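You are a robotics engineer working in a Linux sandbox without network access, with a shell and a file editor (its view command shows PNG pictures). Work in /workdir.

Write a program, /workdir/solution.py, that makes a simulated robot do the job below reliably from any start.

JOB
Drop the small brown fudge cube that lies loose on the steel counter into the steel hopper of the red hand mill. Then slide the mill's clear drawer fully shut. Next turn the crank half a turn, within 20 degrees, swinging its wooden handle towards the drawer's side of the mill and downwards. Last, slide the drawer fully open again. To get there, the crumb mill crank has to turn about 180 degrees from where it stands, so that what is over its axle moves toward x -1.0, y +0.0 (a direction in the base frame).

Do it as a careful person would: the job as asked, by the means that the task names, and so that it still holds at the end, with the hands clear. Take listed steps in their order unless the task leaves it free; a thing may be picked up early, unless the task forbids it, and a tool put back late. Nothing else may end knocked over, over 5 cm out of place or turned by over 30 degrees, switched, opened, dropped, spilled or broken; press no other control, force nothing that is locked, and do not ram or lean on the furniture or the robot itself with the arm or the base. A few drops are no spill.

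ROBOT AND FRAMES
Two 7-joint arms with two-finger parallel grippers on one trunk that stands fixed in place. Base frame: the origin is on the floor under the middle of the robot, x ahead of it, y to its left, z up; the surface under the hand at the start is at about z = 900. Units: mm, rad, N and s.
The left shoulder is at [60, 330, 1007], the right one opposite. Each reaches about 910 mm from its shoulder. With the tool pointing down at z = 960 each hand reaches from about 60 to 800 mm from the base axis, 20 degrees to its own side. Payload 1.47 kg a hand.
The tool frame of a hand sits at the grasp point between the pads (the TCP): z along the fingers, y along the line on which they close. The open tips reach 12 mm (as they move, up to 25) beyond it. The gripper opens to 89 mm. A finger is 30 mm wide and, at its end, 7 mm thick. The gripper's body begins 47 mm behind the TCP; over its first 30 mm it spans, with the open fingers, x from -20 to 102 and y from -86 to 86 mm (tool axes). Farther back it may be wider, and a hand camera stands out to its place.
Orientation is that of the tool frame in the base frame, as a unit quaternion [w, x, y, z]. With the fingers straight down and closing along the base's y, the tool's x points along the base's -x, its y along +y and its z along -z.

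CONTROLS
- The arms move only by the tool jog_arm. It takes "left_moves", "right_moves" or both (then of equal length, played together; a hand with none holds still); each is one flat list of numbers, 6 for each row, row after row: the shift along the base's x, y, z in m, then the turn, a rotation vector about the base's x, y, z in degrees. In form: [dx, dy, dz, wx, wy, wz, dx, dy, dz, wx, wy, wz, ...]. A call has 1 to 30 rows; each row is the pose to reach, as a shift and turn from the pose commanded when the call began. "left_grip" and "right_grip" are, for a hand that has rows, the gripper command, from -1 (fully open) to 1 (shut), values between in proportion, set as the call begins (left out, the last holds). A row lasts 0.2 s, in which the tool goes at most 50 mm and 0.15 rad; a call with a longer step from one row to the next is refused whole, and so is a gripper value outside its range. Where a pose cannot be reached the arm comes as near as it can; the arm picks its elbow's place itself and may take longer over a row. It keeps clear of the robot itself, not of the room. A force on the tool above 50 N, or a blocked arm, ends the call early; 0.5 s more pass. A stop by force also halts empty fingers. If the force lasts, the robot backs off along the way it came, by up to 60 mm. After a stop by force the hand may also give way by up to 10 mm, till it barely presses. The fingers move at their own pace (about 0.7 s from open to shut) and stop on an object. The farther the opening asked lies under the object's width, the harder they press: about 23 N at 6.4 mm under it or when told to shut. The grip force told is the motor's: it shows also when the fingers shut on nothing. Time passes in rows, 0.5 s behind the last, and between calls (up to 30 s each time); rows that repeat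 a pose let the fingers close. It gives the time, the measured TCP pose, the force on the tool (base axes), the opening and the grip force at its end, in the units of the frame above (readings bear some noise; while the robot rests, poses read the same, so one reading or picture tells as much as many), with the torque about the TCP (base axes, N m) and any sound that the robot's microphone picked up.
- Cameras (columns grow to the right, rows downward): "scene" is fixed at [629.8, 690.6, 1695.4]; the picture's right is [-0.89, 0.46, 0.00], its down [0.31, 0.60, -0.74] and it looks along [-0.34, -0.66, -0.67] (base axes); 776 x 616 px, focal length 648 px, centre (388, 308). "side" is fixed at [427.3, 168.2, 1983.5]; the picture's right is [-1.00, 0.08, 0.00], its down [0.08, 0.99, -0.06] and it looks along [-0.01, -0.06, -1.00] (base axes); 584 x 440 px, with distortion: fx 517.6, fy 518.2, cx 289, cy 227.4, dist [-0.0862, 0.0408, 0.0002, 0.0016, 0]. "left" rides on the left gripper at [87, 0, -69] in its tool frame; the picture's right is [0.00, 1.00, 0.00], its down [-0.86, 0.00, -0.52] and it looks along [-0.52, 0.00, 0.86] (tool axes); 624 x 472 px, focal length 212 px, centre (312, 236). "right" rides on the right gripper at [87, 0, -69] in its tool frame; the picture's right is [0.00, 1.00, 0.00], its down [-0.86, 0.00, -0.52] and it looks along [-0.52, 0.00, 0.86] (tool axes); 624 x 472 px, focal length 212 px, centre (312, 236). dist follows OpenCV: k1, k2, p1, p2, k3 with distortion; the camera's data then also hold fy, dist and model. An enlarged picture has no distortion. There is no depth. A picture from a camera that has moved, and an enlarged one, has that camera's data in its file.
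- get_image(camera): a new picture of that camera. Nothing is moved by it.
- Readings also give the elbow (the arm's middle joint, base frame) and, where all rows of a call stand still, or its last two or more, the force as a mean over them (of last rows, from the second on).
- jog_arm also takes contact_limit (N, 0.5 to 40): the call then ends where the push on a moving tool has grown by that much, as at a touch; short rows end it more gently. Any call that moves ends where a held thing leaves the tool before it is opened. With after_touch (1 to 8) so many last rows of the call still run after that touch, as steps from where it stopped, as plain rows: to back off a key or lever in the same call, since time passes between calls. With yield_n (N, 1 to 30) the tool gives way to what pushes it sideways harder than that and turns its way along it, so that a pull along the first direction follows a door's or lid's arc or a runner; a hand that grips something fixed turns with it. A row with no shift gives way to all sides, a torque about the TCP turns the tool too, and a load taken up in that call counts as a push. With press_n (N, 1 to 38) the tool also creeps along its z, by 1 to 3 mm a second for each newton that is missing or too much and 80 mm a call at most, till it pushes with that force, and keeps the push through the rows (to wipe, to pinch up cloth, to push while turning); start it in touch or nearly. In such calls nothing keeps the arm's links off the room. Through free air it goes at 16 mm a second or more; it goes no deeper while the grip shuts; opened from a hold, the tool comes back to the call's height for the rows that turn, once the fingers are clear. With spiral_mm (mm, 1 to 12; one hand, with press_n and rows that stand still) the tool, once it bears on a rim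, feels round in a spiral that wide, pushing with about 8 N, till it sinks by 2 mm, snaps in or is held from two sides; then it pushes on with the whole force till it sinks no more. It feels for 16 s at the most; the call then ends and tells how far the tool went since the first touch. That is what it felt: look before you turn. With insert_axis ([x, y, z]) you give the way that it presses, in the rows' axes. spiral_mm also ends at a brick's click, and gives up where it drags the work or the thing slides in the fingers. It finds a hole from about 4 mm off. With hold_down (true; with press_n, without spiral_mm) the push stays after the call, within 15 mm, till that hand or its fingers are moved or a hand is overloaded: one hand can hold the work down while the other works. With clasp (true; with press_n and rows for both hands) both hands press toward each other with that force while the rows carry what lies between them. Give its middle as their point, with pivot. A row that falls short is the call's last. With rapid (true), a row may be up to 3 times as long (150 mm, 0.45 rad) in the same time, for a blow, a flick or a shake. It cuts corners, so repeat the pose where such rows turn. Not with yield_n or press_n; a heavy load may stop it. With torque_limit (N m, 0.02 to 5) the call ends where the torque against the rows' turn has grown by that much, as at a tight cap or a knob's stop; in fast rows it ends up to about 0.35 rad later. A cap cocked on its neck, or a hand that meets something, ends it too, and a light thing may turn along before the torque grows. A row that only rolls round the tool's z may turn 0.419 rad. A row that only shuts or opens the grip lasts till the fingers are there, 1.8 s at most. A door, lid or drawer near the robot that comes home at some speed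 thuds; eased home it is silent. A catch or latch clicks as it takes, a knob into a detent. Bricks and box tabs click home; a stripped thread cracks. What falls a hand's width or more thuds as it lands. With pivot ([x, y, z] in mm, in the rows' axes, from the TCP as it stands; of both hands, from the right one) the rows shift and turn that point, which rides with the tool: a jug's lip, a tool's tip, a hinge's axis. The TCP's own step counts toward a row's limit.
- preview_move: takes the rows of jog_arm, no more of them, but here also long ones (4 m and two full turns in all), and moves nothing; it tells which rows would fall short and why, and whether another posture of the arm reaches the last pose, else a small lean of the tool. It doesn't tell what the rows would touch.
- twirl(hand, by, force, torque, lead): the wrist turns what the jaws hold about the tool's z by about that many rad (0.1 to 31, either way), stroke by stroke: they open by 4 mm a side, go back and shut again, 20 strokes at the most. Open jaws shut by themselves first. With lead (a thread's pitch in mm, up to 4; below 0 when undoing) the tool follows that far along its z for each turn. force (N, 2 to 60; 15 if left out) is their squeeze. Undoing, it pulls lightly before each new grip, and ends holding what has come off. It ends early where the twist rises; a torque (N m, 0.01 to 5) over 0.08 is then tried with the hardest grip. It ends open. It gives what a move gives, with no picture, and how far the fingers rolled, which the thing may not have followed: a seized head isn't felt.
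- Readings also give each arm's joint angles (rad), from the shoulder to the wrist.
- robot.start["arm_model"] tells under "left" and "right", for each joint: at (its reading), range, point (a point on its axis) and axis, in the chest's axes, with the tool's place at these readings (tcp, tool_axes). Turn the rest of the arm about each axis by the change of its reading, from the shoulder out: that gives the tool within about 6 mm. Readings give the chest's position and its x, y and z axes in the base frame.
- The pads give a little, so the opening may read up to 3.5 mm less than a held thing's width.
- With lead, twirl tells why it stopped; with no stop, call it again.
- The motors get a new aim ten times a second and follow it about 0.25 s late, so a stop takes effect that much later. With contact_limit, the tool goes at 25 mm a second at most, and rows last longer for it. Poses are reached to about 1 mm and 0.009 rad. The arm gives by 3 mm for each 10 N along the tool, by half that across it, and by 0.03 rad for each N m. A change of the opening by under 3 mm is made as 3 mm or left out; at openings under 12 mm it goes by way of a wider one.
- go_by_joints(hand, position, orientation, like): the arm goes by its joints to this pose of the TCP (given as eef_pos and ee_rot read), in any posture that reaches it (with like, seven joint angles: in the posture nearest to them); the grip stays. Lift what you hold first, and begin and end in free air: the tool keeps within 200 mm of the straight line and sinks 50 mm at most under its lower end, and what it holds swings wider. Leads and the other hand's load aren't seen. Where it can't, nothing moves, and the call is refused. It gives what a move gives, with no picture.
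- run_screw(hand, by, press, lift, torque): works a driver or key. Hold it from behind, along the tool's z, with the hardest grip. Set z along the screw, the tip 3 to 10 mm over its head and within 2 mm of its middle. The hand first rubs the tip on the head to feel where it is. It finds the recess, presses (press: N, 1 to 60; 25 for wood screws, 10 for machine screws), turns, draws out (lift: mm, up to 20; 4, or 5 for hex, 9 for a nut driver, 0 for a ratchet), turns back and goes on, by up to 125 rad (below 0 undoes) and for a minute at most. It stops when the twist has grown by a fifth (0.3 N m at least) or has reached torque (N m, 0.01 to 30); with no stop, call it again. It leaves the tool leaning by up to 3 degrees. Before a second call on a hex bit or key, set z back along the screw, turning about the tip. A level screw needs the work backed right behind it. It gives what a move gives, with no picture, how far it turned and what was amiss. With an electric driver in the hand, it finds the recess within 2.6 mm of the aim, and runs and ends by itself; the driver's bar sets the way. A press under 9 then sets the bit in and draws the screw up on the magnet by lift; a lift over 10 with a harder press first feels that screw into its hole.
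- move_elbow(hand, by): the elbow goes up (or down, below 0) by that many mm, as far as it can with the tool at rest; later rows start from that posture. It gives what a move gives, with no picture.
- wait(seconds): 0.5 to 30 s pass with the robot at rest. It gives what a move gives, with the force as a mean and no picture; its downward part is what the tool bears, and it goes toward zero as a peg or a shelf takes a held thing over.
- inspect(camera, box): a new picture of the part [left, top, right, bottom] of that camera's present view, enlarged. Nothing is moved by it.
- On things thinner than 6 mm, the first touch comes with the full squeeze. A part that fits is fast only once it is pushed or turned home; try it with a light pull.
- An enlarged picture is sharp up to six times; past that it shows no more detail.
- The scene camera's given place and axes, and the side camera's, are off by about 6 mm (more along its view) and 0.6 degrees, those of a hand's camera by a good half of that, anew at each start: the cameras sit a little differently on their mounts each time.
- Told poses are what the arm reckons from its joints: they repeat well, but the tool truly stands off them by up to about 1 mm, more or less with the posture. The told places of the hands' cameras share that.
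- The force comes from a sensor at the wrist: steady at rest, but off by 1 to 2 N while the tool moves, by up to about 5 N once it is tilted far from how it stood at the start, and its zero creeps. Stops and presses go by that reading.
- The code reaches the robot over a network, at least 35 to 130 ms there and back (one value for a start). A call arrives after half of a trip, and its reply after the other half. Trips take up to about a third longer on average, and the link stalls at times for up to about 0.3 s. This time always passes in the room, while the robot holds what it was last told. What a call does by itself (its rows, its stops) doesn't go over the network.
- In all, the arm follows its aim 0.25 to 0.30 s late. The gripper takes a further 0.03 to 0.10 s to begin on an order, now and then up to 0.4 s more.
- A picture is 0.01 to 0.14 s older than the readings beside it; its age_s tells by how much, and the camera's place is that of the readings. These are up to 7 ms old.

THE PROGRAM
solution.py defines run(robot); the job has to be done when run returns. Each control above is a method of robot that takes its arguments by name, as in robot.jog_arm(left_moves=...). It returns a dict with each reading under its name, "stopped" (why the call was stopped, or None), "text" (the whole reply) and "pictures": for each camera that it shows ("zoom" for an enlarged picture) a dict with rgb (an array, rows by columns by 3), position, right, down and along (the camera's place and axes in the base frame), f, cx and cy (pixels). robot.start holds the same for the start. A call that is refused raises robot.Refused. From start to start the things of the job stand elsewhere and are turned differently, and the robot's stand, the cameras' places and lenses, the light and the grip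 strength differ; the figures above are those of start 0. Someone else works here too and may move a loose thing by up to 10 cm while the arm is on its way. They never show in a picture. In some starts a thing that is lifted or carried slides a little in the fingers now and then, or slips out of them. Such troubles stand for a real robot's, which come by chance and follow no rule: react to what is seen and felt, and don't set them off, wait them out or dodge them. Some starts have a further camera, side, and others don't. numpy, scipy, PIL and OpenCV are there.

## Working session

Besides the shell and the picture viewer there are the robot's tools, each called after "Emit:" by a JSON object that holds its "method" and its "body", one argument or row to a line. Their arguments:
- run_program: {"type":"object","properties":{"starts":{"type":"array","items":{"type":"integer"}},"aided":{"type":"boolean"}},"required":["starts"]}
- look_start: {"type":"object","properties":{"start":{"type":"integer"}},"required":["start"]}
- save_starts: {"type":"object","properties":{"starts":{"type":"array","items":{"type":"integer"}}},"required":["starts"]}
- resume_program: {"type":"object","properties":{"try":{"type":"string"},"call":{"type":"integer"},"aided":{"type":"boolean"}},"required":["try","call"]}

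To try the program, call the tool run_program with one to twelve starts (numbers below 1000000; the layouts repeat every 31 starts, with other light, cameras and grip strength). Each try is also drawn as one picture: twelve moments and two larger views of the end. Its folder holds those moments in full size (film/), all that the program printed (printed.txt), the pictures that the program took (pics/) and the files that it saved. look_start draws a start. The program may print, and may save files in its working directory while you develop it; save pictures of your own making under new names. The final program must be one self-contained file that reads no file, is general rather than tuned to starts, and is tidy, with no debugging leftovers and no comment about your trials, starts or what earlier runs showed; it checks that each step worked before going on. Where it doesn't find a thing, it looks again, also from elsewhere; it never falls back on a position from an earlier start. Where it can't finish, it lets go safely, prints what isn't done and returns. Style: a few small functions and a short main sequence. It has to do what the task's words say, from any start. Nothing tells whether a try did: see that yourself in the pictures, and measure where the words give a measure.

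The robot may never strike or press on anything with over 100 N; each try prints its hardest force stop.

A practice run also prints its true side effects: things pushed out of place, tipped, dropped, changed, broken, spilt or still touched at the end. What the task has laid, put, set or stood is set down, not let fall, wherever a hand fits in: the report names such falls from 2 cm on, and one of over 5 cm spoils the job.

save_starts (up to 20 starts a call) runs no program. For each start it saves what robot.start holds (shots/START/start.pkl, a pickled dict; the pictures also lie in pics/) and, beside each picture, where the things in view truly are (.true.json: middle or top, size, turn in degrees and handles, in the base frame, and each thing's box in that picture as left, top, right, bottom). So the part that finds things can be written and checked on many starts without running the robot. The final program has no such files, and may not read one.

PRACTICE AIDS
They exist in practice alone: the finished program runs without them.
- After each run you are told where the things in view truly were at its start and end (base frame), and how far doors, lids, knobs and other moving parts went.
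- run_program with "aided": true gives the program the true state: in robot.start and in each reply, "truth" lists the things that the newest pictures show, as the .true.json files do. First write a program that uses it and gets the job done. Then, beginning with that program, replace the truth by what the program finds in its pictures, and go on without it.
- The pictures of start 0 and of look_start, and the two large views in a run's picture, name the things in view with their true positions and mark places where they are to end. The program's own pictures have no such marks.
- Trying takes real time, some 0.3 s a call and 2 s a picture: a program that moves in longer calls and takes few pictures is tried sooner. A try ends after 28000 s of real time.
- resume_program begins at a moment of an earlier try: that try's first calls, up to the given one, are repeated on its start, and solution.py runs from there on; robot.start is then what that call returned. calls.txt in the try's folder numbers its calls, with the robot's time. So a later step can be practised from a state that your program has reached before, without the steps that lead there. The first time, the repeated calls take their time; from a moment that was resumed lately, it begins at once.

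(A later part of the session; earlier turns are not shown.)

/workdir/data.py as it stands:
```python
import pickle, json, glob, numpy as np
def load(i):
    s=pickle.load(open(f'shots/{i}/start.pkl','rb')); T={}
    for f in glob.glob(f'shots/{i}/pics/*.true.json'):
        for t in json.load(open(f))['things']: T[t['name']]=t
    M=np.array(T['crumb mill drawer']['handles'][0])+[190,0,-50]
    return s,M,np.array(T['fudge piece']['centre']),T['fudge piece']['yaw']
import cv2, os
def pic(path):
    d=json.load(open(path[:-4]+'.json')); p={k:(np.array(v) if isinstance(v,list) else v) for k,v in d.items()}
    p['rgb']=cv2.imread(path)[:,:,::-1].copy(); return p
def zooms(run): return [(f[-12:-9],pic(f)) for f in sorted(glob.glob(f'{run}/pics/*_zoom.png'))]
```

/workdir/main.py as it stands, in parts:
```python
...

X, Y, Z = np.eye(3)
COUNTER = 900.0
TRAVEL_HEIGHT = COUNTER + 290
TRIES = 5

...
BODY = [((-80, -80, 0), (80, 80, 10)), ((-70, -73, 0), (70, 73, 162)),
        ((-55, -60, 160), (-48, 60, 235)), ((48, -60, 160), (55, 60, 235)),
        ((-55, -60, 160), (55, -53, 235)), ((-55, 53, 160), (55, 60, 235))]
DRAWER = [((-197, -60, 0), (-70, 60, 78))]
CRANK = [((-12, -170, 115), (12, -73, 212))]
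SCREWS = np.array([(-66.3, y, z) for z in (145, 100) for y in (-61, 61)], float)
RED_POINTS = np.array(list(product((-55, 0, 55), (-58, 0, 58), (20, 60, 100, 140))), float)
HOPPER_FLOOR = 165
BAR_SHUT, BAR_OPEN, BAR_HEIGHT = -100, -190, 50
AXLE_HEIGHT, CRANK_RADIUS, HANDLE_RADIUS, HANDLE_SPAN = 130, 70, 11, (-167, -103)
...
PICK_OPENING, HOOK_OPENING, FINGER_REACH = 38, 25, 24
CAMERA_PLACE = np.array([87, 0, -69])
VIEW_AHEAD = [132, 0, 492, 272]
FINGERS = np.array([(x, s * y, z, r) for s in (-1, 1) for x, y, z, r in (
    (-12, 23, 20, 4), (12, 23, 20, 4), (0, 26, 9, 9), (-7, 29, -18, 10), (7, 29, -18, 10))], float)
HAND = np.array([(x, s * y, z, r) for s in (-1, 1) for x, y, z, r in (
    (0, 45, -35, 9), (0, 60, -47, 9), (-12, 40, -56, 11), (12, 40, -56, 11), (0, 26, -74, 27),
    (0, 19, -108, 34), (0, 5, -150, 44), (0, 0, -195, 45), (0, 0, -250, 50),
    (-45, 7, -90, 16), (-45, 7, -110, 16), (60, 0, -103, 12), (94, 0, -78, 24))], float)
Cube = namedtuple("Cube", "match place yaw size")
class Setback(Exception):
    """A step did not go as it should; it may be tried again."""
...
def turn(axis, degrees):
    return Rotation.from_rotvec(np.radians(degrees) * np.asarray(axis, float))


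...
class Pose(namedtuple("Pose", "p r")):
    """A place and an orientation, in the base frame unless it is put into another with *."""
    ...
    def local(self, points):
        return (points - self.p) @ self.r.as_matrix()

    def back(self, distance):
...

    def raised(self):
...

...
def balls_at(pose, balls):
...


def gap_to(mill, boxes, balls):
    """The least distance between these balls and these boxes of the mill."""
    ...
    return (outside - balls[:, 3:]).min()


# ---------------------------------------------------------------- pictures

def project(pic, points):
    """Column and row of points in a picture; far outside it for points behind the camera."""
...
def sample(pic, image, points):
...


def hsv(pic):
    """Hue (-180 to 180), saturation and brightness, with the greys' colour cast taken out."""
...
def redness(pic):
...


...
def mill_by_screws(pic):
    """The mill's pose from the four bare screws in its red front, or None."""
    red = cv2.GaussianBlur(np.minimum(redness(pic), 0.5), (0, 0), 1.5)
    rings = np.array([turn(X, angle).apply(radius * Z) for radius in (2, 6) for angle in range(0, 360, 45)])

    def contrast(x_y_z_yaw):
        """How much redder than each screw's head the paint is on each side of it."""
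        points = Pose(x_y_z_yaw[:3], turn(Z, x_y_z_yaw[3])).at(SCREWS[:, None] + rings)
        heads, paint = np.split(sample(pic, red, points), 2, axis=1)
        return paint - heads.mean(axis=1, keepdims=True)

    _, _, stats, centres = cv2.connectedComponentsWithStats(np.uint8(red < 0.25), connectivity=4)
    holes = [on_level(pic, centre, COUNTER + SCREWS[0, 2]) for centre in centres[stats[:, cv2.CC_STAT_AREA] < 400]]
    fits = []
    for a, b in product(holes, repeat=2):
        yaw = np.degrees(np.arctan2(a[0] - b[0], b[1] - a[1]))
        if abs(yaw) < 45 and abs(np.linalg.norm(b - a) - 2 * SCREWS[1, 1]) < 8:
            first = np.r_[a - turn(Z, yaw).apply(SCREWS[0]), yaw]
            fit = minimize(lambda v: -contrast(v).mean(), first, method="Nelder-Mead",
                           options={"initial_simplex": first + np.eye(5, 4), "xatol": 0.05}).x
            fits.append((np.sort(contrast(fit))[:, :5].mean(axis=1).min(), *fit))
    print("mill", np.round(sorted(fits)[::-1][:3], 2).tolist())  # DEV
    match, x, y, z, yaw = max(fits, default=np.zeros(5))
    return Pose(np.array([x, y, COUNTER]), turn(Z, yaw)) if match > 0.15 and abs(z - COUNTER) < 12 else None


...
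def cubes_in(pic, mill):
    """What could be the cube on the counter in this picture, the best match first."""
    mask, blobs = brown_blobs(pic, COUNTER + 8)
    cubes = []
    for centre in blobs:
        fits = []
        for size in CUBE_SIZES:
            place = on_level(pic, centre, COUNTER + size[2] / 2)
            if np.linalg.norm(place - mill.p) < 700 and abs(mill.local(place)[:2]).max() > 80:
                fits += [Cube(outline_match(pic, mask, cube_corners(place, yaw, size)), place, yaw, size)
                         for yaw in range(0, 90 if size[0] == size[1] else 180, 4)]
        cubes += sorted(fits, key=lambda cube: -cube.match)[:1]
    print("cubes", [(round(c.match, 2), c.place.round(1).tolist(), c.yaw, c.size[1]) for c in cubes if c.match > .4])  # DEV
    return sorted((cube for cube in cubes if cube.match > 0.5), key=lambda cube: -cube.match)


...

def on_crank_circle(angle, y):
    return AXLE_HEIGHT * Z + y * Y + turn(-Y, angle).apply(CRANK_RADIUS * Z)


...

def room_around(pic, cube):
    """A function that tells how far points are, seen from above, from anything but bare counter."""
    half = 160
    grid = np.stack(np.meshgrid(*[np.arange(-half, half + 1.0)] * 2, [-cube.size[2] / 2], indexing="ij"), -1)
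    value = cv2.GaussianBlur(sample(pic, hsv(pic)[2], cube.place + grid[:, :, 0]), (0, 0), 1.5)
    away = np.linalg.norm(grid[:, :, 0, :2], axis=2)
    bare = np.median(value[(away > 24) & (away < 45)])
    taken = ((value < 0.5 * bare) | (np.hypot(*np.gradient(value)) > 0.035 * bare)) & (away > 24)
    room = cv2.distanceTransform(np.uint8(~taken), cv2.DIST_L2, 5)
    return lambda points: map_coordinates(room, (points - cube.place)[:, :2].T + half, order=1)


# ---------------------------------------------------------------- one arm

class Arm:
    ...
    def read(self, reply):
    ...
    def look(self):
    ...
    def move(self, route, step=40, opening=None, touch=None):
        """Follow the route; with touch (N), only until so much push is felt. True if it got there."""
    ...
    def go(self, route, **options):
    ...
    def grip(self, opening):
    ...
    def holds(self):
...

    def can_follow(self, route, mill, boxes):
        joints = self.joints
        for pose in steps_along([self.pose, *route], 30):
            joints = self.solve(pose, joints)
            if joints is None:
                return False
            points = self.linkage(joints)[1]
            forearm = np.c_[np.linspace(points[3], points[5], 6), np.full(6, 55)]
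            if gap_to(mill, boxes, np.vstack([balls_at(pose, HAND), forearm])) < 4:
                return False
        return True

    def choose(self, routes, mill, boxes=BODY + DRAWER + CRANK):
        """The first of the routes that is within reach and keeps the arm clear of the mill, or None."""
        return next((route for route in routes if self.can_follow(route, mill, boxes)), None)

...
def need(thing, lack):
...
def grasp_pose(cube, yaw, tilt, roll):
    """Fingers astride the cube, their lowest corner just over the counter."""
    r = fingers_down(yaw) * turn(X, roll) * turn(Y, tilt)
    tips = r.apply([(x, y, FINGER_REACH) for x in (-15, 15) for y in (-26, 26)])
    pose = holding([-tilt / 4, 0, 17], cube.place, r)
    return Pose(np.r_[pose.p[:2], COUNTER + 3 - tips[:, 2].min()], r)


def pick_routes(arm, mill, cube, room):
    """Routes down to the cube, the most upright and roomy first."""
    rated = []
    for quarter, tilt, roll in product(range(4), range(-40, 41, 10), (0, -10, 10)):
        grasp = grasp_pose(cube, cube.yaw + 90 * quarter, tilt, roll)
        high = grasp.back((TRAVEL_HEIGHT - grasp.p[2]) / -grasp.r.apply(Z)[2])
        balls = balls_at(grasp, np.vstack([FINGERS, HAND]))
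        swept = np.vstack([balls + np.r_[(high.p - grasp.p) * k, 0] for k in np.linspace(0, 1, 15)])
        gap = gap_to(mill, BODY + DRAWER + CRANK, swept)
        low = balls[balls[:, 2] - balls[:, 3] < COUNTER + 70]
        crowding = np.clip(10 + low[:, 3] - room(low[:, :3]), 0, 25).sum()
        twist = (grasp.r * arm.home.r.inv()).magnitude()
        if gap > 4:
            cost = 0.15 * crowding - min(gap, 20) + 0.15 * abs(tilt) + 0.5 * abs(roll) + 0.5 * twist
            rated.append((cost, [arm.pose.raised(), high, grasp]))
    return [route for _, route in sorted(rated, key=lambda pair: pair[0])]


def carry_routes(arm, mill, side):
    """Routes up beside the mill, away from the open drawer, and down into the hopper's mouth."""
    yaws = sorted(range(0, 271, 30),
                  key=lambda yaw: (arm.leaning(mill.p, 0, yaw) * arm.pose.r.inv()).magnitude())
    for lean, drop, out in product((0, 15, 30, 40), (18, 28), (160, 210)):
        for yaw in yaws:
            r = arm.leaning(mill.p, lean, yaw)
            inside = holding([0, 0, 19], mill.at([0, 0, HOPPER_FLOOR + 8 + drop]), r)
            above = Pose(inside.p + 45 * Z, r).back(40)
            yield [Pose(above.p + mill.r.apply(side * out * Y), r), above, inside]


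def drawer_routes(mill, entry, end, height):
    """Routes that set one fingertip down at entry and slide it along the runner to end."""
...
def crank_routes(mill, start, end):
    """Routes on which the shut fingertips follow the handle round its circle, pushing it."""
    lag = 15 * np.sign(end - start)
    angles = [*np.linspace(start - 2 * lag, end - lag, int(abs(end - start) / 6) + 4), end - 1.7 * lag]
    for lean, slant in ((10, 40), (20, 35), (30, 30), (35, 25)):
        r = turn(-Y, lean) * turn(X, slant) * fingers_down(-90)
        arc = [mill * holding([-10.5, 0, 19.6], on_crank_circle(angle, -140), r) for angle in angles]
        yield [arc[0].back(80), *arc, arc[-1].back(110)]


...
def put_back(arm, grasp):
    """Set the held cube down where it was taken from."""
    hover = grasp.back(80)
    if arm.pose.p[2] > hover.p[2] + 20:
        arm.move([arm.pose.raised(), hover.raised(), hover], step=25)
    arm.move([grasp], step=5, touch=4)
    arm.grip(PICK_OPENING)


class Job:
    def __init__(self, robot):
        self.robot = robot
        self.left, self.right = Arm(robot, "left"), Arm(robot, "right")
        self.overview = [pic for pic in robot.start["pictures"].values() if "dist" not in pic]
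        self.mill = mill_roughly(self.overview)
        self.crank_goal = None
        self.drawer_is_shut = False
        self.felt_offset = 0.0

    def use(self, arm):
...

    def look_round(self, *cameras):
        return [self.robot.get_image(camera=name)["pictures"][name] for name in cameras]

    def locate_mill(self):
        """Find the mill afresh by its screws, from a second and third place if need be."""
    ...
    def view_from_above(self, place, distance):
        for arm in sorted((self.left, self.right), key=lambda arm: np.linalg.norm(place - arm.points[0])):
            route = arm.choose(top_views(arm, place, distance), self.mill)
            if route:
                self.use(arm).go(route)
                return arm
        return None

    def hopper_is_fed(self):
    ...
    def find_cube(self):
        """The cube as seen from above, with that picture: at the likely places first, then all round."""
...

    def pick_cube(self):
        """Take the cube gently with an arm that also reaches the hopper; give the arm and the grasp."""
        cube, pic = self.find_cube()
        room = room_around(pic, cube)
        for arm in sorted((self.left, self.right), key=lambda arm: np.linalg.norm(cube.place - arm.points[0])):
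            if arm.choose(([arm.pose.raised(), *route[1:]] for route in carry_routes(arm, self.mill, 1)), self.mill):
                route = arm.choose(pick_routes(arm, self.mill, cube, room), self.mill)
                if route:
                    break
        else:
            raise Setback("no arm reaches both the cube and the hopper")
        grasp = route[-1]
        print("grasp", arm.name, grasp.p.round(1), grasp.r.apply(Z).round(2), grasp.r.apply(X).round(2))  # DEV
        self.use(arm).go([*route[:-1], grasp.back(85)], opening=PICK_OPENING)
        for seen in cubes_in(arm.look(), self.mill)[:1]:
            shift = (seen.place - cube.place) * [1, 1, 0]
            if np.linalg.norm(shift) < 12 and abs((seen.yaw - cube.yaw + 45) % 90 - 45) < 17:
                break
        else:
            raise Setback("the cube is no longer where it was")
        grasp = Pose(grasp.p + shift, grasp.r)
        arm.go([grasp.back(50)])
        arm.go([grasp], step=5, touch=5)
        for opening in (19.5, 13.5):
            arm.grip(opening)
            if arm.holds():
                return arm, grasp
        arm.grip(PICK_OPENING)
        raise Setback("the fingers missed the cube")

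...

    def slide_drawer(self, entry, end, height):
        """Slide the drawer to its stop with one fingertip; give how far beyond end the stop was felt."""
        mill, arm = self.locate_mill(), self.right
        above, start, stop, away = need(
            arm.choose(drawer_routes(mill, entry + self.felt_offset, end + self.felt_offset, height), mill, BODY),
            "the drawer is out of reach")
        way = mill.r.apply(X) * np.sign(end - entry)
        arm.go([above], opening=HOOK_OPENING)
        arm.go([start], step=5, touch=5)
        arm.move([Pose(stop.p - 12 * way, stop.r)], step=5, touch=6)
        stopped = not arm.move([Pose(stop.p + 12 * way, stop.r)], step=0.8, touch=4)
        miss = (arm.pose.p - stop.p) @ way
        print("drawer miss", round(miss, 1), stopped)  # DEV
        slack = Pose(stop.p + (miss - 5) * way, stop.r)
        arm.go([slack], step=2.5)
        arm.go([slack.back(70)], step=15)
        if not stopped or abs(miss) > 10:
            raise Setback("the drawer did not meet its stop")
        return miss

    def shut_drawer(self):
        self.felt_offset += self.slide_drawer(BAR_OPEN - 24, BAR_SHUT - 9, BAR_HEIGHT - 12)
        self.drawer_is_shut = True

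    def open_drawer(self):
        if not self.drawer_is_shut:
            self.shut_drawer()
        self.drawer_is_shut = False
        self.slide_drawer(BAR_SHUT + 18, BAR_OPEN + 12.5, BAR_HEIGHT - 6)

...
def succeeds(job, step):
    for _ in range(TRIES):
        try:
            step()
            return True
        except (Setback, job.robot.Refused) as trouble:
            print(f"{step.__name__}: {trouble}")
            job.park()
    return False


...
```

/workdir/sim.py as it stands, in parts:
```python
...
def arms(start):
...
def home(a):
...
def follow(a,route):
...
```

```bash
cd /workdir && python - <<'E'
s=open('main.py').read()
def between(a,b,new):
    global s
    i=s.index(a); j=s.index(b,i); s=s[:i]+new+s[j:]
def rep(a,b):
    global s
    assert a in s,a
    s=s.replace(a,b)

between('def room_around','# ---------------------------------------------------------------- one arm','''def rooms_around(pic, cube):
    """Two functions that tell how far points are, seen from above, from dark things and from any edge."""
    half = 160
    grid = np.stack(np.meshgrid(*[np.arange(-half, half + 1.0)] * 2, [-cube.size[2] / 2], indexing="ij"), -1)
    value, red = (sample(pic, image, cube.place + grid[:, :, 0]) for image in (hsv(pic)[2], redness(pic)))
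    value = cv2.GaussianBlur(cv2.morphologyEx(value, cv2.MORPH_OPEN, np.ones((7, 7))), (0, 0), 1.5)
    away = np.linalg.norm(grid[:, :, 0, :2], axis=2)
    bare = np.median(value[(away > 24) & (away < 45)])
    unknown = (away > 24) & (cv2.dilate(red, np.ones((13, 13))) < 0.4)

    def room_from(things):
        room = cv2.distanceTransform(np.uint8(~(things & unknown)), cv2.DIST_L2, 5)
        return lambda points: map_coordinates(room, (points - cube.place)[:, :2].T + half, order=1)

    return room_from(value < 0.5 * bare), room_from(np.hypot(*np.gradient(value)) > 0.035 * bare)


''')
between('def pick_routes','def carry_routes','''def pick_routes(arm, mill, cube, rooms):
    """Routes down to the cube, the most upright, square and roomy first."""
    rated = []
    for quarter, skew, tilt, roll in product(range(4), (0, -20, 20), range(-40, 41, 10), range(-20, 21, 10)):
        grasp = grasp_pose(cube, cube.yaw + 90 * quarter + skew, tilt, roll)
        hover = grasp.back(HOVER)
        balls = balls_at(grasp, np.vstack([FINGERS, HAND]))
        lows = (balls[balls[:, 2] - balls[:, 3] < COUNTER + height] for height in (75, 35))
        dark_gap, edge_gap = ((room(low[:, :3]) - low[:, 3]).min() for room, low in zip(rooms, lows))
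        cost = (0.3 * abs(tilt) + 0.7 * abs(roll) + 0.7 * abs(skew) + (grasp.r * arm.home.r.inv()).magnitude()
                - min(dark_gap, 15) - 0.4 * min(edge_gap, 10))
        for nearer in (0, 150):
            high = Pose(hover.p - nearer * X, hover.r).raised()
            shifts = np.vstack([np.linspace(grasp.p, hover.p, 5), np.linspace(hover.p, high.p, 9)]) - grasp.p
            gap = gap_to(mill, WHOLE_MILL, np.vstack([balls + np.r_[shift, 0] for shift in shifts]))
            if gap > 3:
                rated.append((cost - min(gap, 15) + 0.01 * nearer, [arm.pose.raised(), high, hover, grasp]))
    return [route for _, route in sorted(rated, key=lambda pair: pair[0])]


''')
rep('''CRANK = [((-12, -170, 115), (12, -73, 212))]
''','''CRANK = [((-12, -170, 115), (12, -73, 212))]
WHOLE_MILL = BODY + DRAWER + CRANK
''')
rep("boxes=BODY + DRAWER + CRANK)","boxes=WHOLE_MILL)")
rep("TRIES = 5","HOVER = 85\nTRIES = 10")
rep('''CAMERA_PLACE =''','''WRIST_SETBACK, WRIST_REACH = 247, 715
CAMERA_PLACE =''')
rep('''    def can_follow(self, route, mill, boxes):
''','''    def can_follow(self, route, mill, boxes):
        if any(np.linalg.norm(pose.back(WRIST_SETBACK).p - self.points[0]) > WRIST_REACH for pose in route):
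            return False
''')
rep("angle, y):\n    return AXLE_HEIGHT * Z + y * Y + turn(-Y, angle).apply(CRANK_RADIUS * Z)","angle, y, radius=CRANK_RADIUS):\n    return AXLE_HEIGHT * Z + y * Y + turn(-Y, angle).apply(radius * Z)")
rep("on_crank_circle(angle, -140), r) for angle in angles]","on_crank_circle(angle, -140, CRANK_RADIUS + 3), r)\n               for angle in angles]")
between('    def pick_cube','    def slide_drawer','''    def hover_over_cube(self):
        """Bring an arm that also reaches the hopper over the cube; give the arm and its grasp."""
        cube, pic = self.find_cube()
        rooms = rooms_around(pic, cube)
        for arm in self.nearest_first(cube.place):
            if arm.choose(([arm.pose.raised(), *route[1:]] for route in carry_routes(arm, self.mill, 1)), self.mill):
                route = arm.choose((route for route in pick_routes(arm, self.mill, cube, rooms) if not any(
                    alike(route[-1], grasp) for grasp in self.blocked_grasps)), self.mill)
                if route:
                    break
        else:
            raise Setback("no arm reaches both the cube and the hopper")
        *approach, grasp = route
        print("grasp", arm.name, grasp.p.round(1), grasp.r.apply(Z).round(2), grasp.r.apply(X).round(2))  # DEV
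        self.use(arm).go(approach, opening=PICK_OPENING)
        for seen in cubes_in(arm.look(), self.mill):
            shift = (seen.place - cube.place) * [1, 1, 0]
            if np.linalg.norm(shift) < 14 and abs((seen.yaw - cube.yaw + 45) % 90 - 45) < 17:
                return arm, Pose(grasp.p + shift, grasp.r)
        raise Setback("the cube is no longer where it was")

    def take_cube(self, arm, grasp):
        """Go down round the cube and close, a little further each time, until it is gently held."""
        arm.go([grasp.back(50)])
        if not arm.move([grasp], step=5, touch=5):
            self.blocked_grasps.append(grasp)
            raise Setback("the way down to the cube is blocked")
        for opening in (20.3, 19.6, 18.9, 14.3, 13.6, 12.9):
            arm.grip(opening)
            if arm.squeeze > 2.5:
                return
            arm.grip(opening + 6)
        raise Setback("the fingers missed the cube")

    def feed_hopper(self):
        mill = self.locate_mill()
        if self.overview is None and self.hopper_is_fed():
            return
        arm, grasp = self.hover_over_cube()
        beside, above, inside = need(arm.choose(carry_routes(arm, mill, np.sign(mill.local(grasp.p)[1])), mill),
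                                     "there is no way into the hopper")
        print("carry", inside.p.round(1), inside.r.apply(Z).round(2), inside.r.apply(X).round(2))  # DEV
        self.take_cube(arm, grasp)
        try:
            arm.go([grasp.back(HOVER), beside, above], step=25)
            arm.go([inside], step=5, touch=6)
        except Setback:
            if arm.holds():
                put_back(arm, grasp)
            raise
        arm.grip(34)
        arm.go([above])
        if not self.hopper_is_fed():
            raise Setback("the cube is not in the hopper")

    def mill_as_felt(self):
        """The mill's pose as seen afresh, corrected by what the touch on the shut drawer has told."""
        return self.locate_mill() * Pose(self.felt_offset * X, turn(Z, 0))

''')
rep('''        mill, arm = self.locate_mill(), self.right
        above, start, stop, away = need(
            arm.choose(drawer_routes(mill, entry + self.felt_offset, end + self.felt_offset, height), mill, BODY),
            "the drawer is out of reach")
''','''        mill, arm = self.mill_as_felt(), self.right
        above, start, stop, _ = need(arm.choose(drawer_routes(mill, entry, end, height), mill, BODY),
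                                     "the drawer is out of reach")
''')
rep("mill, arm = self.locate_mill(), self.right","mill, arm = self.mill_as_felt(), self.right")
rep("BAR_SHUT - 9,","BAR_SHUT - 10,"); rep("BAR_SHUT + 18, BAR_OPEN + 12.5","BAR_SHUT + 17, BAR_OPEN + 12")
rep('''        for arm in sorted((self.left, self.right), key=lambda arm: np.linalg.norm(place - arm.points[0])):
''','''        for arm in self.nearest_first(place):
''')
rep('''    def look_round(''','''    def nearest_first(self, place):
        return sorted((self.left, self.right), key=lambda arm: np.linalg.norm(place - arm.points[0]))

    def look_round(''')
rep('''        self.crank_goal = None
''','''        self.blocked_grasps = []
        self.crank_goal = None
''')
rep('''def pick_routes''','''def alike(a, b):
    """Whether two grasps put the fingers in much the same places."""
    across, along = np.sum(a.r.apply([Y, Z]) * b.r.apply([Y, Z]), axis=1)
    return np.linalg.norm(a.p - b.p) < 20 and abs(across) > 0.9 and along > 0.9


def pick_routes''')
rep("hover = grasp.back(80)","hover = grasp.back(HOVER)")
rep("COUNTER + 3 - tips","COUNTER + 2.5 - tips")
# dev log to a file
import re
s=re.sub(r'print\((.*)\)  # DEV',r'dev(\1)  # DEV',s)
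rep('X, Y, Z = np.eye(3)\n','def dev(*a): print(*a, file=open("log.txt", "a"))  # DEV\nX, Y, Z = np.eye(3)\n')
rep('''            print(f"{step.__name__}: {trouble}")
''','''            print(f"{step.__name__}: {trouble}")
            dev(f"!! {step.__name__}: {trouble}")  # DEV
''')
rep("(round(c.match, 2), c.place.round(1).tolist(), c.yaw, c.size[1]) for c in cubes if c.match > .4]","(round(float(c.match), 2), c.place.round().tolist(), c.yaw, c.size[1]) for c in sorted(cubes, key=lambda c: -c.match)[:3]]")
rep("sorted(fits)[::-1][:3]","sorted(fits)[::-1][:1]")
open('main.py','w').write(s)
E
cat > t9.py <<'E'
from data import *; import main as m
def roomimg(run,n,s):
    p=[p for k,p in zooms(run)][n]; M=load(s)[1]; mill=m.Pose(M,m.turn(m.Z,0))
    c=m.cubes_in(p,mill)[0]; rooms=m.rooms_around(p,c)
    u,v=np.meshgrid(np.arange(624),np.arange(472)); 
    ray=p['along']*p['f']+p['right']*(u[...,None]+.5-p['cx'])+p['down']*(v[...,None]+.5-p['cy'])
    P=p['position']+ray*((900-p['position'][2])/np.minimum(ray[...,2:],-1e-6))
    im=p['rgb'][:,:,::-1].copy(); o=im.copy(); ins=abs(P-c.place)[...,:2].max(-1)<158
    for room,col in zip(rooms,((0,255,0),(255,0,0))):
        r=room(P.reshape(-1,3)).reshape(472,624);  o[(r<0.5)&ins]=col
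    return cv2.addWeighted(im,.5,o,.5,0)
if __name__=='__main__':
    a=[roomimg(f'runs/012_start{s}',1,s) for s in (14,12,4,10,5,1)]
    cv2.imwrite('v/a.png',np.vstack([np.hstack(a[:3]),np.hstack(a[3:])]))
E
python t9.py
```

```text
(no output)
```

View /workdir/v/a.png

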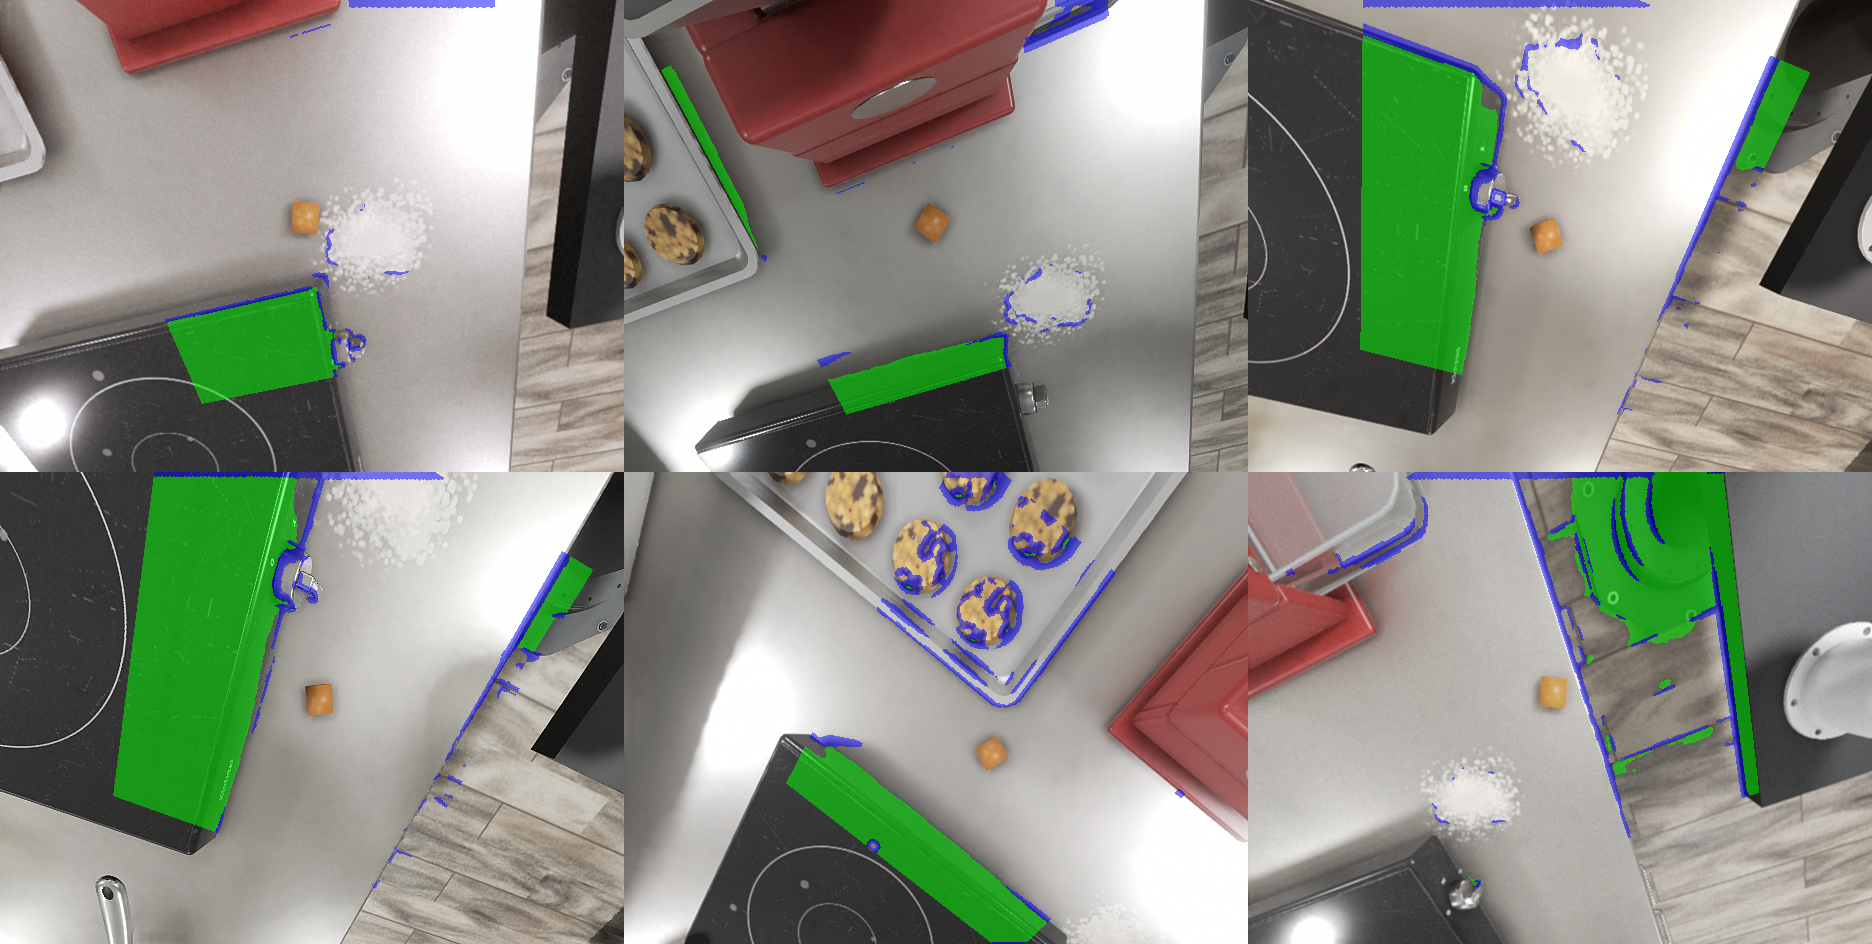

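```bash
cd /workdir && nproc && sed -i 's/for height in (75, 35))/for height in (75, 58))/' main.py && cat > t12.py <<'E'
from sim import *; import time, sys
from multiprocessing import Pool
m.dev=lambda *a:None
s=load(0)[0]
free=[lambda p: np.full(len(p),100.)]*2
def plan(M,F,yaw):
    L,R=arms(s); mill=m.Pose(np.array(M,float),m.turn(m.Z,0)); cube=m.Cube(1,np.array(F,float),yaw%90,(22,22,16)); t=time.time(); out='none'
    for a in sorted((L,R),key=lambda a:np.linalg.norm(F-a.points[0])):
        if a.choose(([a.pose.raised(),*route[1:]] for route in m.carry_routes(a,mill,1)),mill):
            r=a.choose(m.pick_routes(a,mill,cube,free),mill)
            if r:
                follow(a,r[:-1]); c=a.choose(m.carry_routes(a,mill,np.sign(F[1]-M[1])),mill)
                y=r[-1].r.apply(m.Y); sk=(np.degrees(np.arctan2(y[1],y[0]))-yaw+45)%90-45
                out=f"{a.name} z{r[-1].r.apply(m.Z)} x{r[-1].r.apply(m.X)} roll{np.degrees(np.arcsin(y[2])):.0f} skew{sk:.0f} carry {c and c[-1].r.apply(m.Z)}"; break
    return f"{np.array(M[:2])} {(np.array(F)-M)[:2].round()} {yaw%90:.0f} {out} {time.time()-t:.1f}s"
if __name__=='__main__':
    jobs=[load(i)[1:] for i in range(21)]
    with Pool(4) as p:
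        for r in p.starmap(plan,jobs): print(r)
E
OMP_NUM_THREADS=1 OPENBLAS_NUM_THREADS=1 python t12.py
```

```text
2
[530. 120.] [-170.  243.] 81 left z[ 0.  0. -1.] x[-0.16 -0.99 -0.  ] roll0 skew0 carry [-0.  0. -1.] 1.1s
[580.  20.] [-194.  180.] 64 left z[ 0.  0. -1.] x[-0.44 -0.9  -0.  ] roll0 skew0 carry [ 0.22 -0.13 -0.97] 2.2s
[480. -80.] [ 27. 150.] 50 left z[-0. -0. -1.] x[ 0.64  0.77 -0.  ] roll-0 skew-0 carry [ 0.19 -0.18 -0.97] 2.4s
[530.  70.] [-154.  103.] 56 left z[-0.19 -0.28 -0.94] x[-0.53 -0.78  0.34] roll0 skew0 carry [ 0.  0. -1.] 1.0s
[580. 120.] [-88. 340.] 36 left z[-0.  0. -1.] x[ 0.59 -0.81 -0.  ] roll-0 skew0 carry [ 0.24 -0.1  -0.97] 3.4s
[580. 120.] [146. 163.] 66 left z[-0.  0. -1.] x[ 0.91 -0.41 -0.  ] roll0 skew-0 carry [ 0.24 -0.1  -0.97] 3.1s
[580. 120.] [-190.  385.] 43 left z[-0.  0. -1.] x[ 0.68 -0.73 -0.  ] roll0 skew0 carry [ 0.24 -0.1  -0.97] 3.3s
[ 730. -230.] [  5. 130.] 87 right z[ 0.33 -0.19 -0.93] x[ 0.11  0.98 -0.16] roll20 skew-0 carry [ 0.49  0.07 -0.87] 2.3s
[580. 120.] [-142.  157.] 18 left z[ 0.  0. -1.] x[-0.95 -0.31 -0.  ] roll0 skew0 carry [ 0.24 -0.1  -0.97] 3.0s
[530.  70.] [-119.   98.] 24 left z[ 0.2  -0.46 -0.87] x[ 0.35 -0.79  0.5 ] roll0 skew0 carry [-0.  0. -1.] 1.0s
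[580. 120.] [-85. 384.] 27 left z[-0.  0. -1.] x[ 0.45 -0.89 -0.  ] roll-0 skew0 carry [ 0.24 -0.1  -0.97] 3.1s
[530.  20.] [163. 171.] 25 left z[-0.  0. -1.] x[ 0.42 -0.91 -0.  ] roll0 skew0 carry [ 0.22 -0.14 -0.97] 3.3s
[580.  20.] [  4. 141.] 39 left z[-0. -0. -1.] x[ 0.78  0.63 -0.  ] roll0 skew0 carry [ 0.22 -0.13 -0.97] 2.3s
[530.  70.] [-179.   94.] 8 left z[ 0.02 -0.17 -0.98] x[ 0.14 -0.98  0.17] roll-0 skew0 carry [-0.  0. -1.] 1.0s
[530.  20.] [-27. 208.] 73 left z[ 0.  0. -1.] x[-0.29 -0.96 -0.  ] roll0 skew0 carry [ 0.22 -0.14 -0.97] 3.4s
[580. 120.] [-121.  118.] 80 left z[-0. -0. -1.] x[ 0.17  0.98 -0.  ] roll0 skew0 carry [ 0.24 -0.1  -0.97] 2.3s
[580.  20.] [ 39. 223.] 38 left z[-0.  0. -1.] x[ 0.62 -0.79 -0.  ] roll0 skew-0 carry [ 0.22 -0.13 -0.97] 2.2s
[530.  70.] [ 98. 148.] 42 left z[-0.  0. -1.] x[ 0.67 -0.74 -0.  ] roll0 skew-0 carry [-0.  0. -1.] 1.0s
[530.  20.] [  9. 158.] 74 left z[-0.  0. -1.] x[ 0.96 -0.28 -0.  ] roll-0 skew0 carry [ 0.22 -0.14 -0.97] 2.7s
[580.  20.] [-97. 132.] 30 left z[ 0.32 -0.56 -0.77] x[ 0.38 -0.66  0.64] roll0 skew-0 carry [ 0.22 -0.13 -0.97] 1.2s
[580.  70.] [-115.  104.] 46 left z[ 0.46 -0.45 -0.77] x[ 0.55 -0.53  0.64] roll0 skew0 carry [ 0.23 -0.12 -0.97] 1.9s
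```

```bash
cd /workdir && python - <<'E'
s=open('main.py').read()
def rep(a,b):
    global s
    assert a in s,a
    s=s.replace(a,b)
rep('''        for nearer in (0, 150):
            high = Pose(hover.p - nearer * X, hover.r).raised()
            shifts = np.vstack([np.linspace(grasp.p, hover.p, 5), np.linspace(hover.p, high.p, 9)]) - grasp.p
            gap = gap_to(mill, WHOLE_MILL, np.vstack([balls + np.r_[shift, 0] for shift in shifts]))
            if gap > 3:
                rated.append((cost - min(gap, 15) + 0.01 * nearer, [arm.pose.raised(), high, hover, grasp]))
''','''        gap = gap_along(mill, hover, grasp)
        for nearer in (0, 150):
            high = Pose(hover.p - nearer * X, hover.r).raised()
            if gap > 3 and gap_along(mill, high, hover) > 14:
                rated.append((cost - min(gap, 14) + 0.01 * nearer, [arm.pose.raised(), high, hover, grasp]))
''')
rep('''

# ---------------------------------------------------------------- pictures''','''

def gap_along(mill, first, last):
    """The least distance between the mill and a hand that goes straight from one pose to the other."""
    balls = balls_at(first, np.vstack([FINGERS, HAND]))
    return gap_to(mill, WHOLE_MILL, np.vstack([balls + np.r_[last.p - first.p, 0] * k for k in np.linspace(0, 1, 9)]))


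# ---------------------------------------------------------------- pictures''')
rep('''        arm.go([grasp.back(50)])
''','')
open('main.py','w').write(s)
E
cat > t13.py <<'E'
from t12 import *
rng=np.random.default_rng(int(sys.argv[1])); jobs=[]
if sys.argv[2]=='near':
    for k in range(40):
        M=np.array([rng.choice([480,530,580,630]),rng.choice([-80,20,70,120]),900.])
        rel=[rng.uniform(-100,100),rng.uniform(94,120),8] if k%2 else [rng.uniform(-190,-90),rng.uniform(76,100),8]
        jobs.append((M,M+rel,rng.uniform(0,90)))
else:
    for k in range(40):
        M=np.array([rng.choice([630,680,730]),rng.choice([-230,-180,-130,-80,-30,20,120,170]),900.])
        jobs.append((M,M+[rng.uniform(-190,100),rng.uniform(120,250),8],rng.uniform(0,90)))
with Pool(2) as p:
    for r in p.starmap(plan,jobs): print(r)
E
export OMP_NUM_THREADS=1 OPENBLAS_NUM_THREADS=1; python t13.py 0 near
```

```text
[630.  70.] [-163.   77.] 1 none 1.7s
[480. 120.] [ 83. 110.] 66 left z[-0.14 -0.31 -0.94] x[ 0.39  0.86 -0.34] roll-0 skew0 carry [-0. -0. -1.] 0.3s
[580.  70.] [-96.  96.] 0 left z[ 0.17 -0.17 -0.97] x[-0.03 -0.98  0.17] roll-10 skew-0 carry [ 0.23 -0.12 -0.97] 0.8s
[530. 120.] [-93. 113.] 16 left z[ 0.37 -0.08 -0.93] x[ 0.21 -0.96  0.16] roll-20 skew-0 carry [-0.  0. -1.] 0.4s
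[480. 120.] [-136.   83.] 38 none 0.7s
[530. -80.] [-75. 111.] 58 left z[ 0.05 -0.24 -0.97] x[-0.54 -0.82  0.17] roll-10 skew0 carry [ 0.2  -0.17 -0.97] 1.0s
[530.  70.] [-152.  100.] 88 left z[-0. -0. -1.] x[ 0.03  1.   -0.  ] roll0 skew0 carry [-0. -0. -1.] 0.3s
[530.  70.] [ 30. 112.] 35 left z[-0.18 -0.34 -0.93] x[ 0.61 -0.77  0.16] roll20 skew-0 carry [-0.  0. -1.] 0.3s
[630. -80.] [-118.   89.] 28 right z[ 0.02 -0.17 -0.98] x[-0.14  0.98 -0.17] roll0 skew-20 carry None 2.9s
[530.  20.] [ 78. 118.] 32 left z[ 0.09 -0.15 -0.98] x[ 0.52 -0.83  0.17] roll0 skew0 carry [ 0.22 -0.14 -0.97] 1.2s
[580.  70.] [-158.   90.] 30 left z[ 0.03 -0.17 -0.98] x[ 0.18 -0.97  0.17] roll-0 skew-20 carry [ 0.23 -0.12 -0.97] 0.8s
[630.  20.] [ 78. 100.] 56 none 2.5s
[480. -80.] [-107.   95.] 22 left z[ 0.28 -0.26 -0.93] x[ 0.29 -0.9   0.34] roll-10 skew-0 carry [ 0.19 -0.18 -0.97] 0.9s
[630. 120.] [-88. 103.] 14 left z[ 0.37 -0.09 -0.93] x[ 0.17 -0.97  0.16] roll-20 skew0 carry [ 0.24 -0.09 -0.97] 0.9s
[630.  20.] [-110.   82.] 5 none 2.5s
[580.  20.] [-60.  96.] 52 none 1.0s
[630.  20.] [-123.   81.] 85 none 2.6s
[480.  20.] [-79. 110.] 83 left z[ 0.15 -0.19 -0.97] x[-0.14 -0.97  0.17] roll-10 skew0 carry [ 0.  0. -1.] 0.3s
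[530.  20.] [-95.  88.] 38 none 1.2s
[630.  70.] [ 99. 119.] 41 left z[ 0.33 -0.38 -0.87] x[ 0.57 -0.65  0.5 ] roll0 skew-0 carry [ 0.24 -0.11 -0.97] 0.9s
[630. 120.] [-140.   89.] 71 left z[ 0.16 -0.06 -0.98] x[-0.33 -0.94 -0.  ] roll-10 skew0 carry [ 0.24 -0.09 -0.97] 0.9s
[480.  20.] [ 47. 112.] 84 left z[-0.04 -0.34 -0.94] x[ 0.1   0.93 -0.34] roll0 skew-0 carry [-0. -0. -1.] 0.3s
[480. -80.] [-117.   98.] 87 left z[-0.01 -0.17 -0.98] x[-0.05 -0.98  0.17] roll0 skew0 carry [ 0.19 -0.18 -0.97] 0.8s
[630. -80.] [ 73. 120.] 86 right z[ 0.4  -0.24 -0.88] x[-0.15  0.94 -0.32] roll20 skew20 carry None 2.8s
[530. -80.] [-93.  97.] 74 left z[-0.09 -0.33 -0.94] x[ 0.96 -0.28 -0.  ] roll20 skew0 carry [ 0.2  -0.17 -0.97] 0.9s
[480.  20.] [-54. 115.] 83 left z[-0.04 -0.34 -0.94] x[ 0.11  0.93 -0.34] roll-0 skew0 carry [-0. -0. -1.] 0.3s
[630.  20.] [-136.   87.] 84 none 2.5s
[580. -80.] [ 46. 110.] 3 right z[ 0.34 -0.33 -0.88] x[ 0.08  0.94 -0.32] roll20 skew-0 carry None 2.9s
[630.  70.] [-188.   94.] 46 left z[ 0.13 -0.12 -0.98] x[ 0.71 -0.68  0.17] roll0 skew0 carry [ 0.24 -0.11 -0.97] 0.9s
[630. 120.] [-87. 116.] 6 left z[ 0.35 -0.14 -0.93] x[ 0.04 -0.99  0.16] roll-20 skew0 carry [ 0.24 -0.09 -0.97] 1.0s
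[580.  20.] [-147.   99.] 51 left z[-0.22 -0.26 -0.94] x[-0.6  -0.73  0.34] roll0 skew0 carry [ 0.22 -0.13 -0.97] 0.9s
[630.  20.] [-52. 117.] 20 none 2.6s
[480. -80.] [-161.   90.] 50 left z[-0.06 -0.16 -0.98] x[-0.34 -0.92  0.17] roll0 skew20 carry [ 0.19 -0.18 -0.97] 0.9s
[630. 120.] [ 12. 101.] 37 none 1.7s
[530. 120.] [-127.   99.] 33 left z[ 0.27 -0.42 -0.87] x[ 0.47 -0.72  0.5 ] roll-0 skew-0 carry [-0.  0. -1.] 0.3s
[480.  70.] [ 19. 116.] 13 left z[-0.04 -0.34 -0.94] x[ 0.11  0.93 -0.34] roll-0 skew-20 carry [-0. -0. -1.] 0.4s
[630.  20.] [-99.  77.] 74 none 2.6s
[630.  20.] [66. 94.] 33 none 2.5s
[480. -80.] [-125.   83.] 63 left z[ 0.34 -0.04 -0.94] x[-0.12 -0.99 -0.  ] roll-20 skew20 carry [ 0.19 -0.18 -0.97] 0.9s
[580. 120.] [-75. 116.] 5 left z[ 0.35 -0.31 -0.88] x[-0.03 -0.95  0.32] roll-20 skew0 carry [ 0.24 -0.1  -0.97] 1.5s
```

```bash
cd /workdir && export OMP_NUM_THREADS=1 OPENBLAS_NUM_THREADS=1; python t13.py 0 far
```

```text
[730.  20.] [-112.  125.] 1 none 1.8s
[630. 120.] [ 75. 199.] 66 left z[ 0.  0. -1.] x[-0.41 -0.91 -0.  ] roll0 skew0 carry [ 0.24 -0.09 -0.97] 1.0s
[680. -30.] [ 81. 226.] 0 none 2.3s
[680. 120.] [-180.  215.] 16 left z[-0.  0. -1.] x[ 0.27 -0.96 -0.  ] roll0 skew-0 carry [ 0.61 -0.21 -0.77] 2.0s
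[630. 120.] [-33. 159.] 38 left z[ 0.  0. -1.] x[-0.79 -0.62 -0.  ] roll0 skew0 carry [ 0.24 -0.09 -0.97] 0.9s
[ 680. -230.] [-154.  207.] 58 right z[-0. -0. -1.] x[ 0.53  0.85 -0.  ] roll0 skew0 carry [ 0.49  0.08 -0.87] 1.1s
[630. -30.] [-79. 250.] 88 right z[ 0.01  0.34 -0.94] x[0.03 0.94 0.34] roll0 skew0 carry None 2.8s
[680.  20.] [ -1. 209.] 35 none 2.3s
[ 730. -180.] [ 19. 188.] 28 right z[ 0.3   0.16 -0.94] x[0.83 0.44 0.34] roll0 skew0 carry [ 0.49  0.11 -0.87] 0.9s
[680. -80.] [ 68. 241.] 32 right z[ 0.61  0.23 -0.75] x[0.59 0.5  0.63] roll10 skew0 carry [ 0.6   0.24 -0.77] 2.7s
[730. -30.] [-97. 197.] 30 none 1.8s
[730. -80.] [ 68. 150.] 56 none 1.8s
[ 630. -230.] [ 51. 222.] 22 right z[ 0.16  0.06 -0.98] x[0.92 0.36 0.17] roll-0 skew0 carry [ 0.25  0.04 -0.97] 1.0s
[730. 170.] [-173.  164.] 14 left z[-0. -0. -1.] x[ 0.97  0.23 -0.  ] roll0 skew0 carry [ 0.49 -0.12 -0.87] 1.1s
[730. -80.] [ 41. 150.] 5 right z[ 0.65 -0.08 -0.75] x[0.75 0.17 0.63] roll10 skew0 carry [ 0.6   0.22 -0.77] 2.1s
[680. -80.] [-132.  132.] 52 right z[-0. -0. -1.] x[ 0.61  0.79 -0.  ] roll0 skew0 carry [ 0.6   0.24 -0.77] 2.6s
[ 730. -130.] [  5. 146.] 85 right z[ 0.34 -0.03 -0.94] x[ 0.09  1.   -0.  ] roll20 skew-0 carry [ 0.62  0.18 -0.77] 1.5s
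[ 630. -130.] [-159.  202.] 83 right z[-0. -0. -1.] x[ 0.11  0.99 -0.  ] roll0 skew-0 carry [ 0.61  0.21 -0.77] 3.1s
[680. -80.] [ 87. 185.] 38 right z[ 0.58  0.08 -0.81] x[0.57 0.67 0.47] roll20 skew-0 carry [ 0.6   0.24 -0.77] 2.7s
[730. -30.] [ 99. 243.] 41 none 1.9s
[730. 120.] [-46. 189.] 71 left z[-0.  0. -1.] x[ 0.94 -0.33 -0.  ] roll0 skew0 carry [ 0.61 -0.19 -0.77] 2.0s
[630. -80.] [ 23. 212.] 84 right z[ 0.34 -0.04 -0.94] x[-0.93  0.1  -0.34] roll-0 skew-0 carry None 2.9s
[ 630. -230.] [ 21. 241.] 87 right z[ 0.01  0.17 -0.98] x[0.05 0.98 0.17] roll0 skew0 carry [ 0.25  0.04 -0.97] 1.8s
[ 730. -230.] [ 60. 248.] 86 right z[ 0.64 -0.04 -0.77] x[-0.76  0.05 -0.64] roll0 skew-0 carry [ 0.49  0.07 -0.87] 1.2s
[ 680. -180.] [ 92. 236.] 74 right z[ 0.62 -0.18 -0.77] x[-0.74  0.21 -0.64] roll0 skew0 carry [ 0.49  0.12 -0.87] 1.8s
[630. -80.] [-123.  224.] 83 right z[ 0.02  0.17 -0.98] x[0.12 0.98 0.17] roll0 skew0 carry None 3.3s
[ 730. -130.] [-34. 178.] 84 right z[ 0.34 -0.04 -0.94] x[-0.93  0.1  -0.34] roll0 skew-0 carry [ 0.62  0.18 -0.77] 1.5s
[ 730. -230.] [ 22. 200.] 3 right z[ 0.34  0.02 -0.94] x[0.94 0.04 0.34] roll0 skew0 carry [ 0.49  0.07 -0.87] 1.0s
[730.  20.] [-185.  219.] 46 none 1.8s
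[730. 170.] [-171.  229.] 6 left z[-0.  0. -1.] x[ 0.1  -0.99 -0.  ] roll0 skew0 carry [ 0.49 -0.12 -0.87] 1.1s
[ 680. -130.] [-65. 246.] 51 right z[ 0.11  0.13 -0.98] x[0.63 0.76 0.17] roll0 skew0 carry [ 0.61  0.2  -0.77] 2.7s
[ 730. -130.] [-120.  235.] 20 right z[ 0.16  0.06 -0.98] x[0.92 0.34 0.17] roll0 skew0 carry [ 0.62  0.18 -0.77] 1.6s
[ 630. -230.] [-106.  196.] 50 right z[-0. -0. -1.] x[ 0.64  0.76 -0.  ] roll0 skew0 carry [ 0.25  0.04 -0.97] 1.0s
[730. 120.] [-27. 157.] 37 left z[ 0.  0. -1.] x[-0.8 -0.6 -0. ] roll0 skew0 carry [ 0.61 -0.19 -0.77] 1.8s
[680. 120.] [ -8. 245.] 33 left z[-0.  0. -1.] x[ 0.55 -0.84 -0.  ] roll0 skew-0 carry [ 0.61 -0.21 -0.77] 2.0s
[630. -30.] [-18. 230.] 13 right z[ 0.33  0.08 -0.94] x[-0.92 -0.21 -0.34] roll0 skew0 carry None 2.6s
[730. -80.] [ 74. 126.] 74 none 1.8s
[730. -80.] [ 51. 121.] 33 none 1.7s
[ 630. -230.] [ -1. 156.] 63 right z[-0. -0. -1.] x[ 0.45  0.89 -0.  ] roll0 skew0 carry [ 0.25  0.04 -0.97] 0.9s
[680. 170.] [-153.  232.] 5 left z[-0.  0. -1.] x[ 0.09 -1.   -0.  ] roll0 skew0 carry [ 0.25 -0.06 -0.97] 1.0s
```

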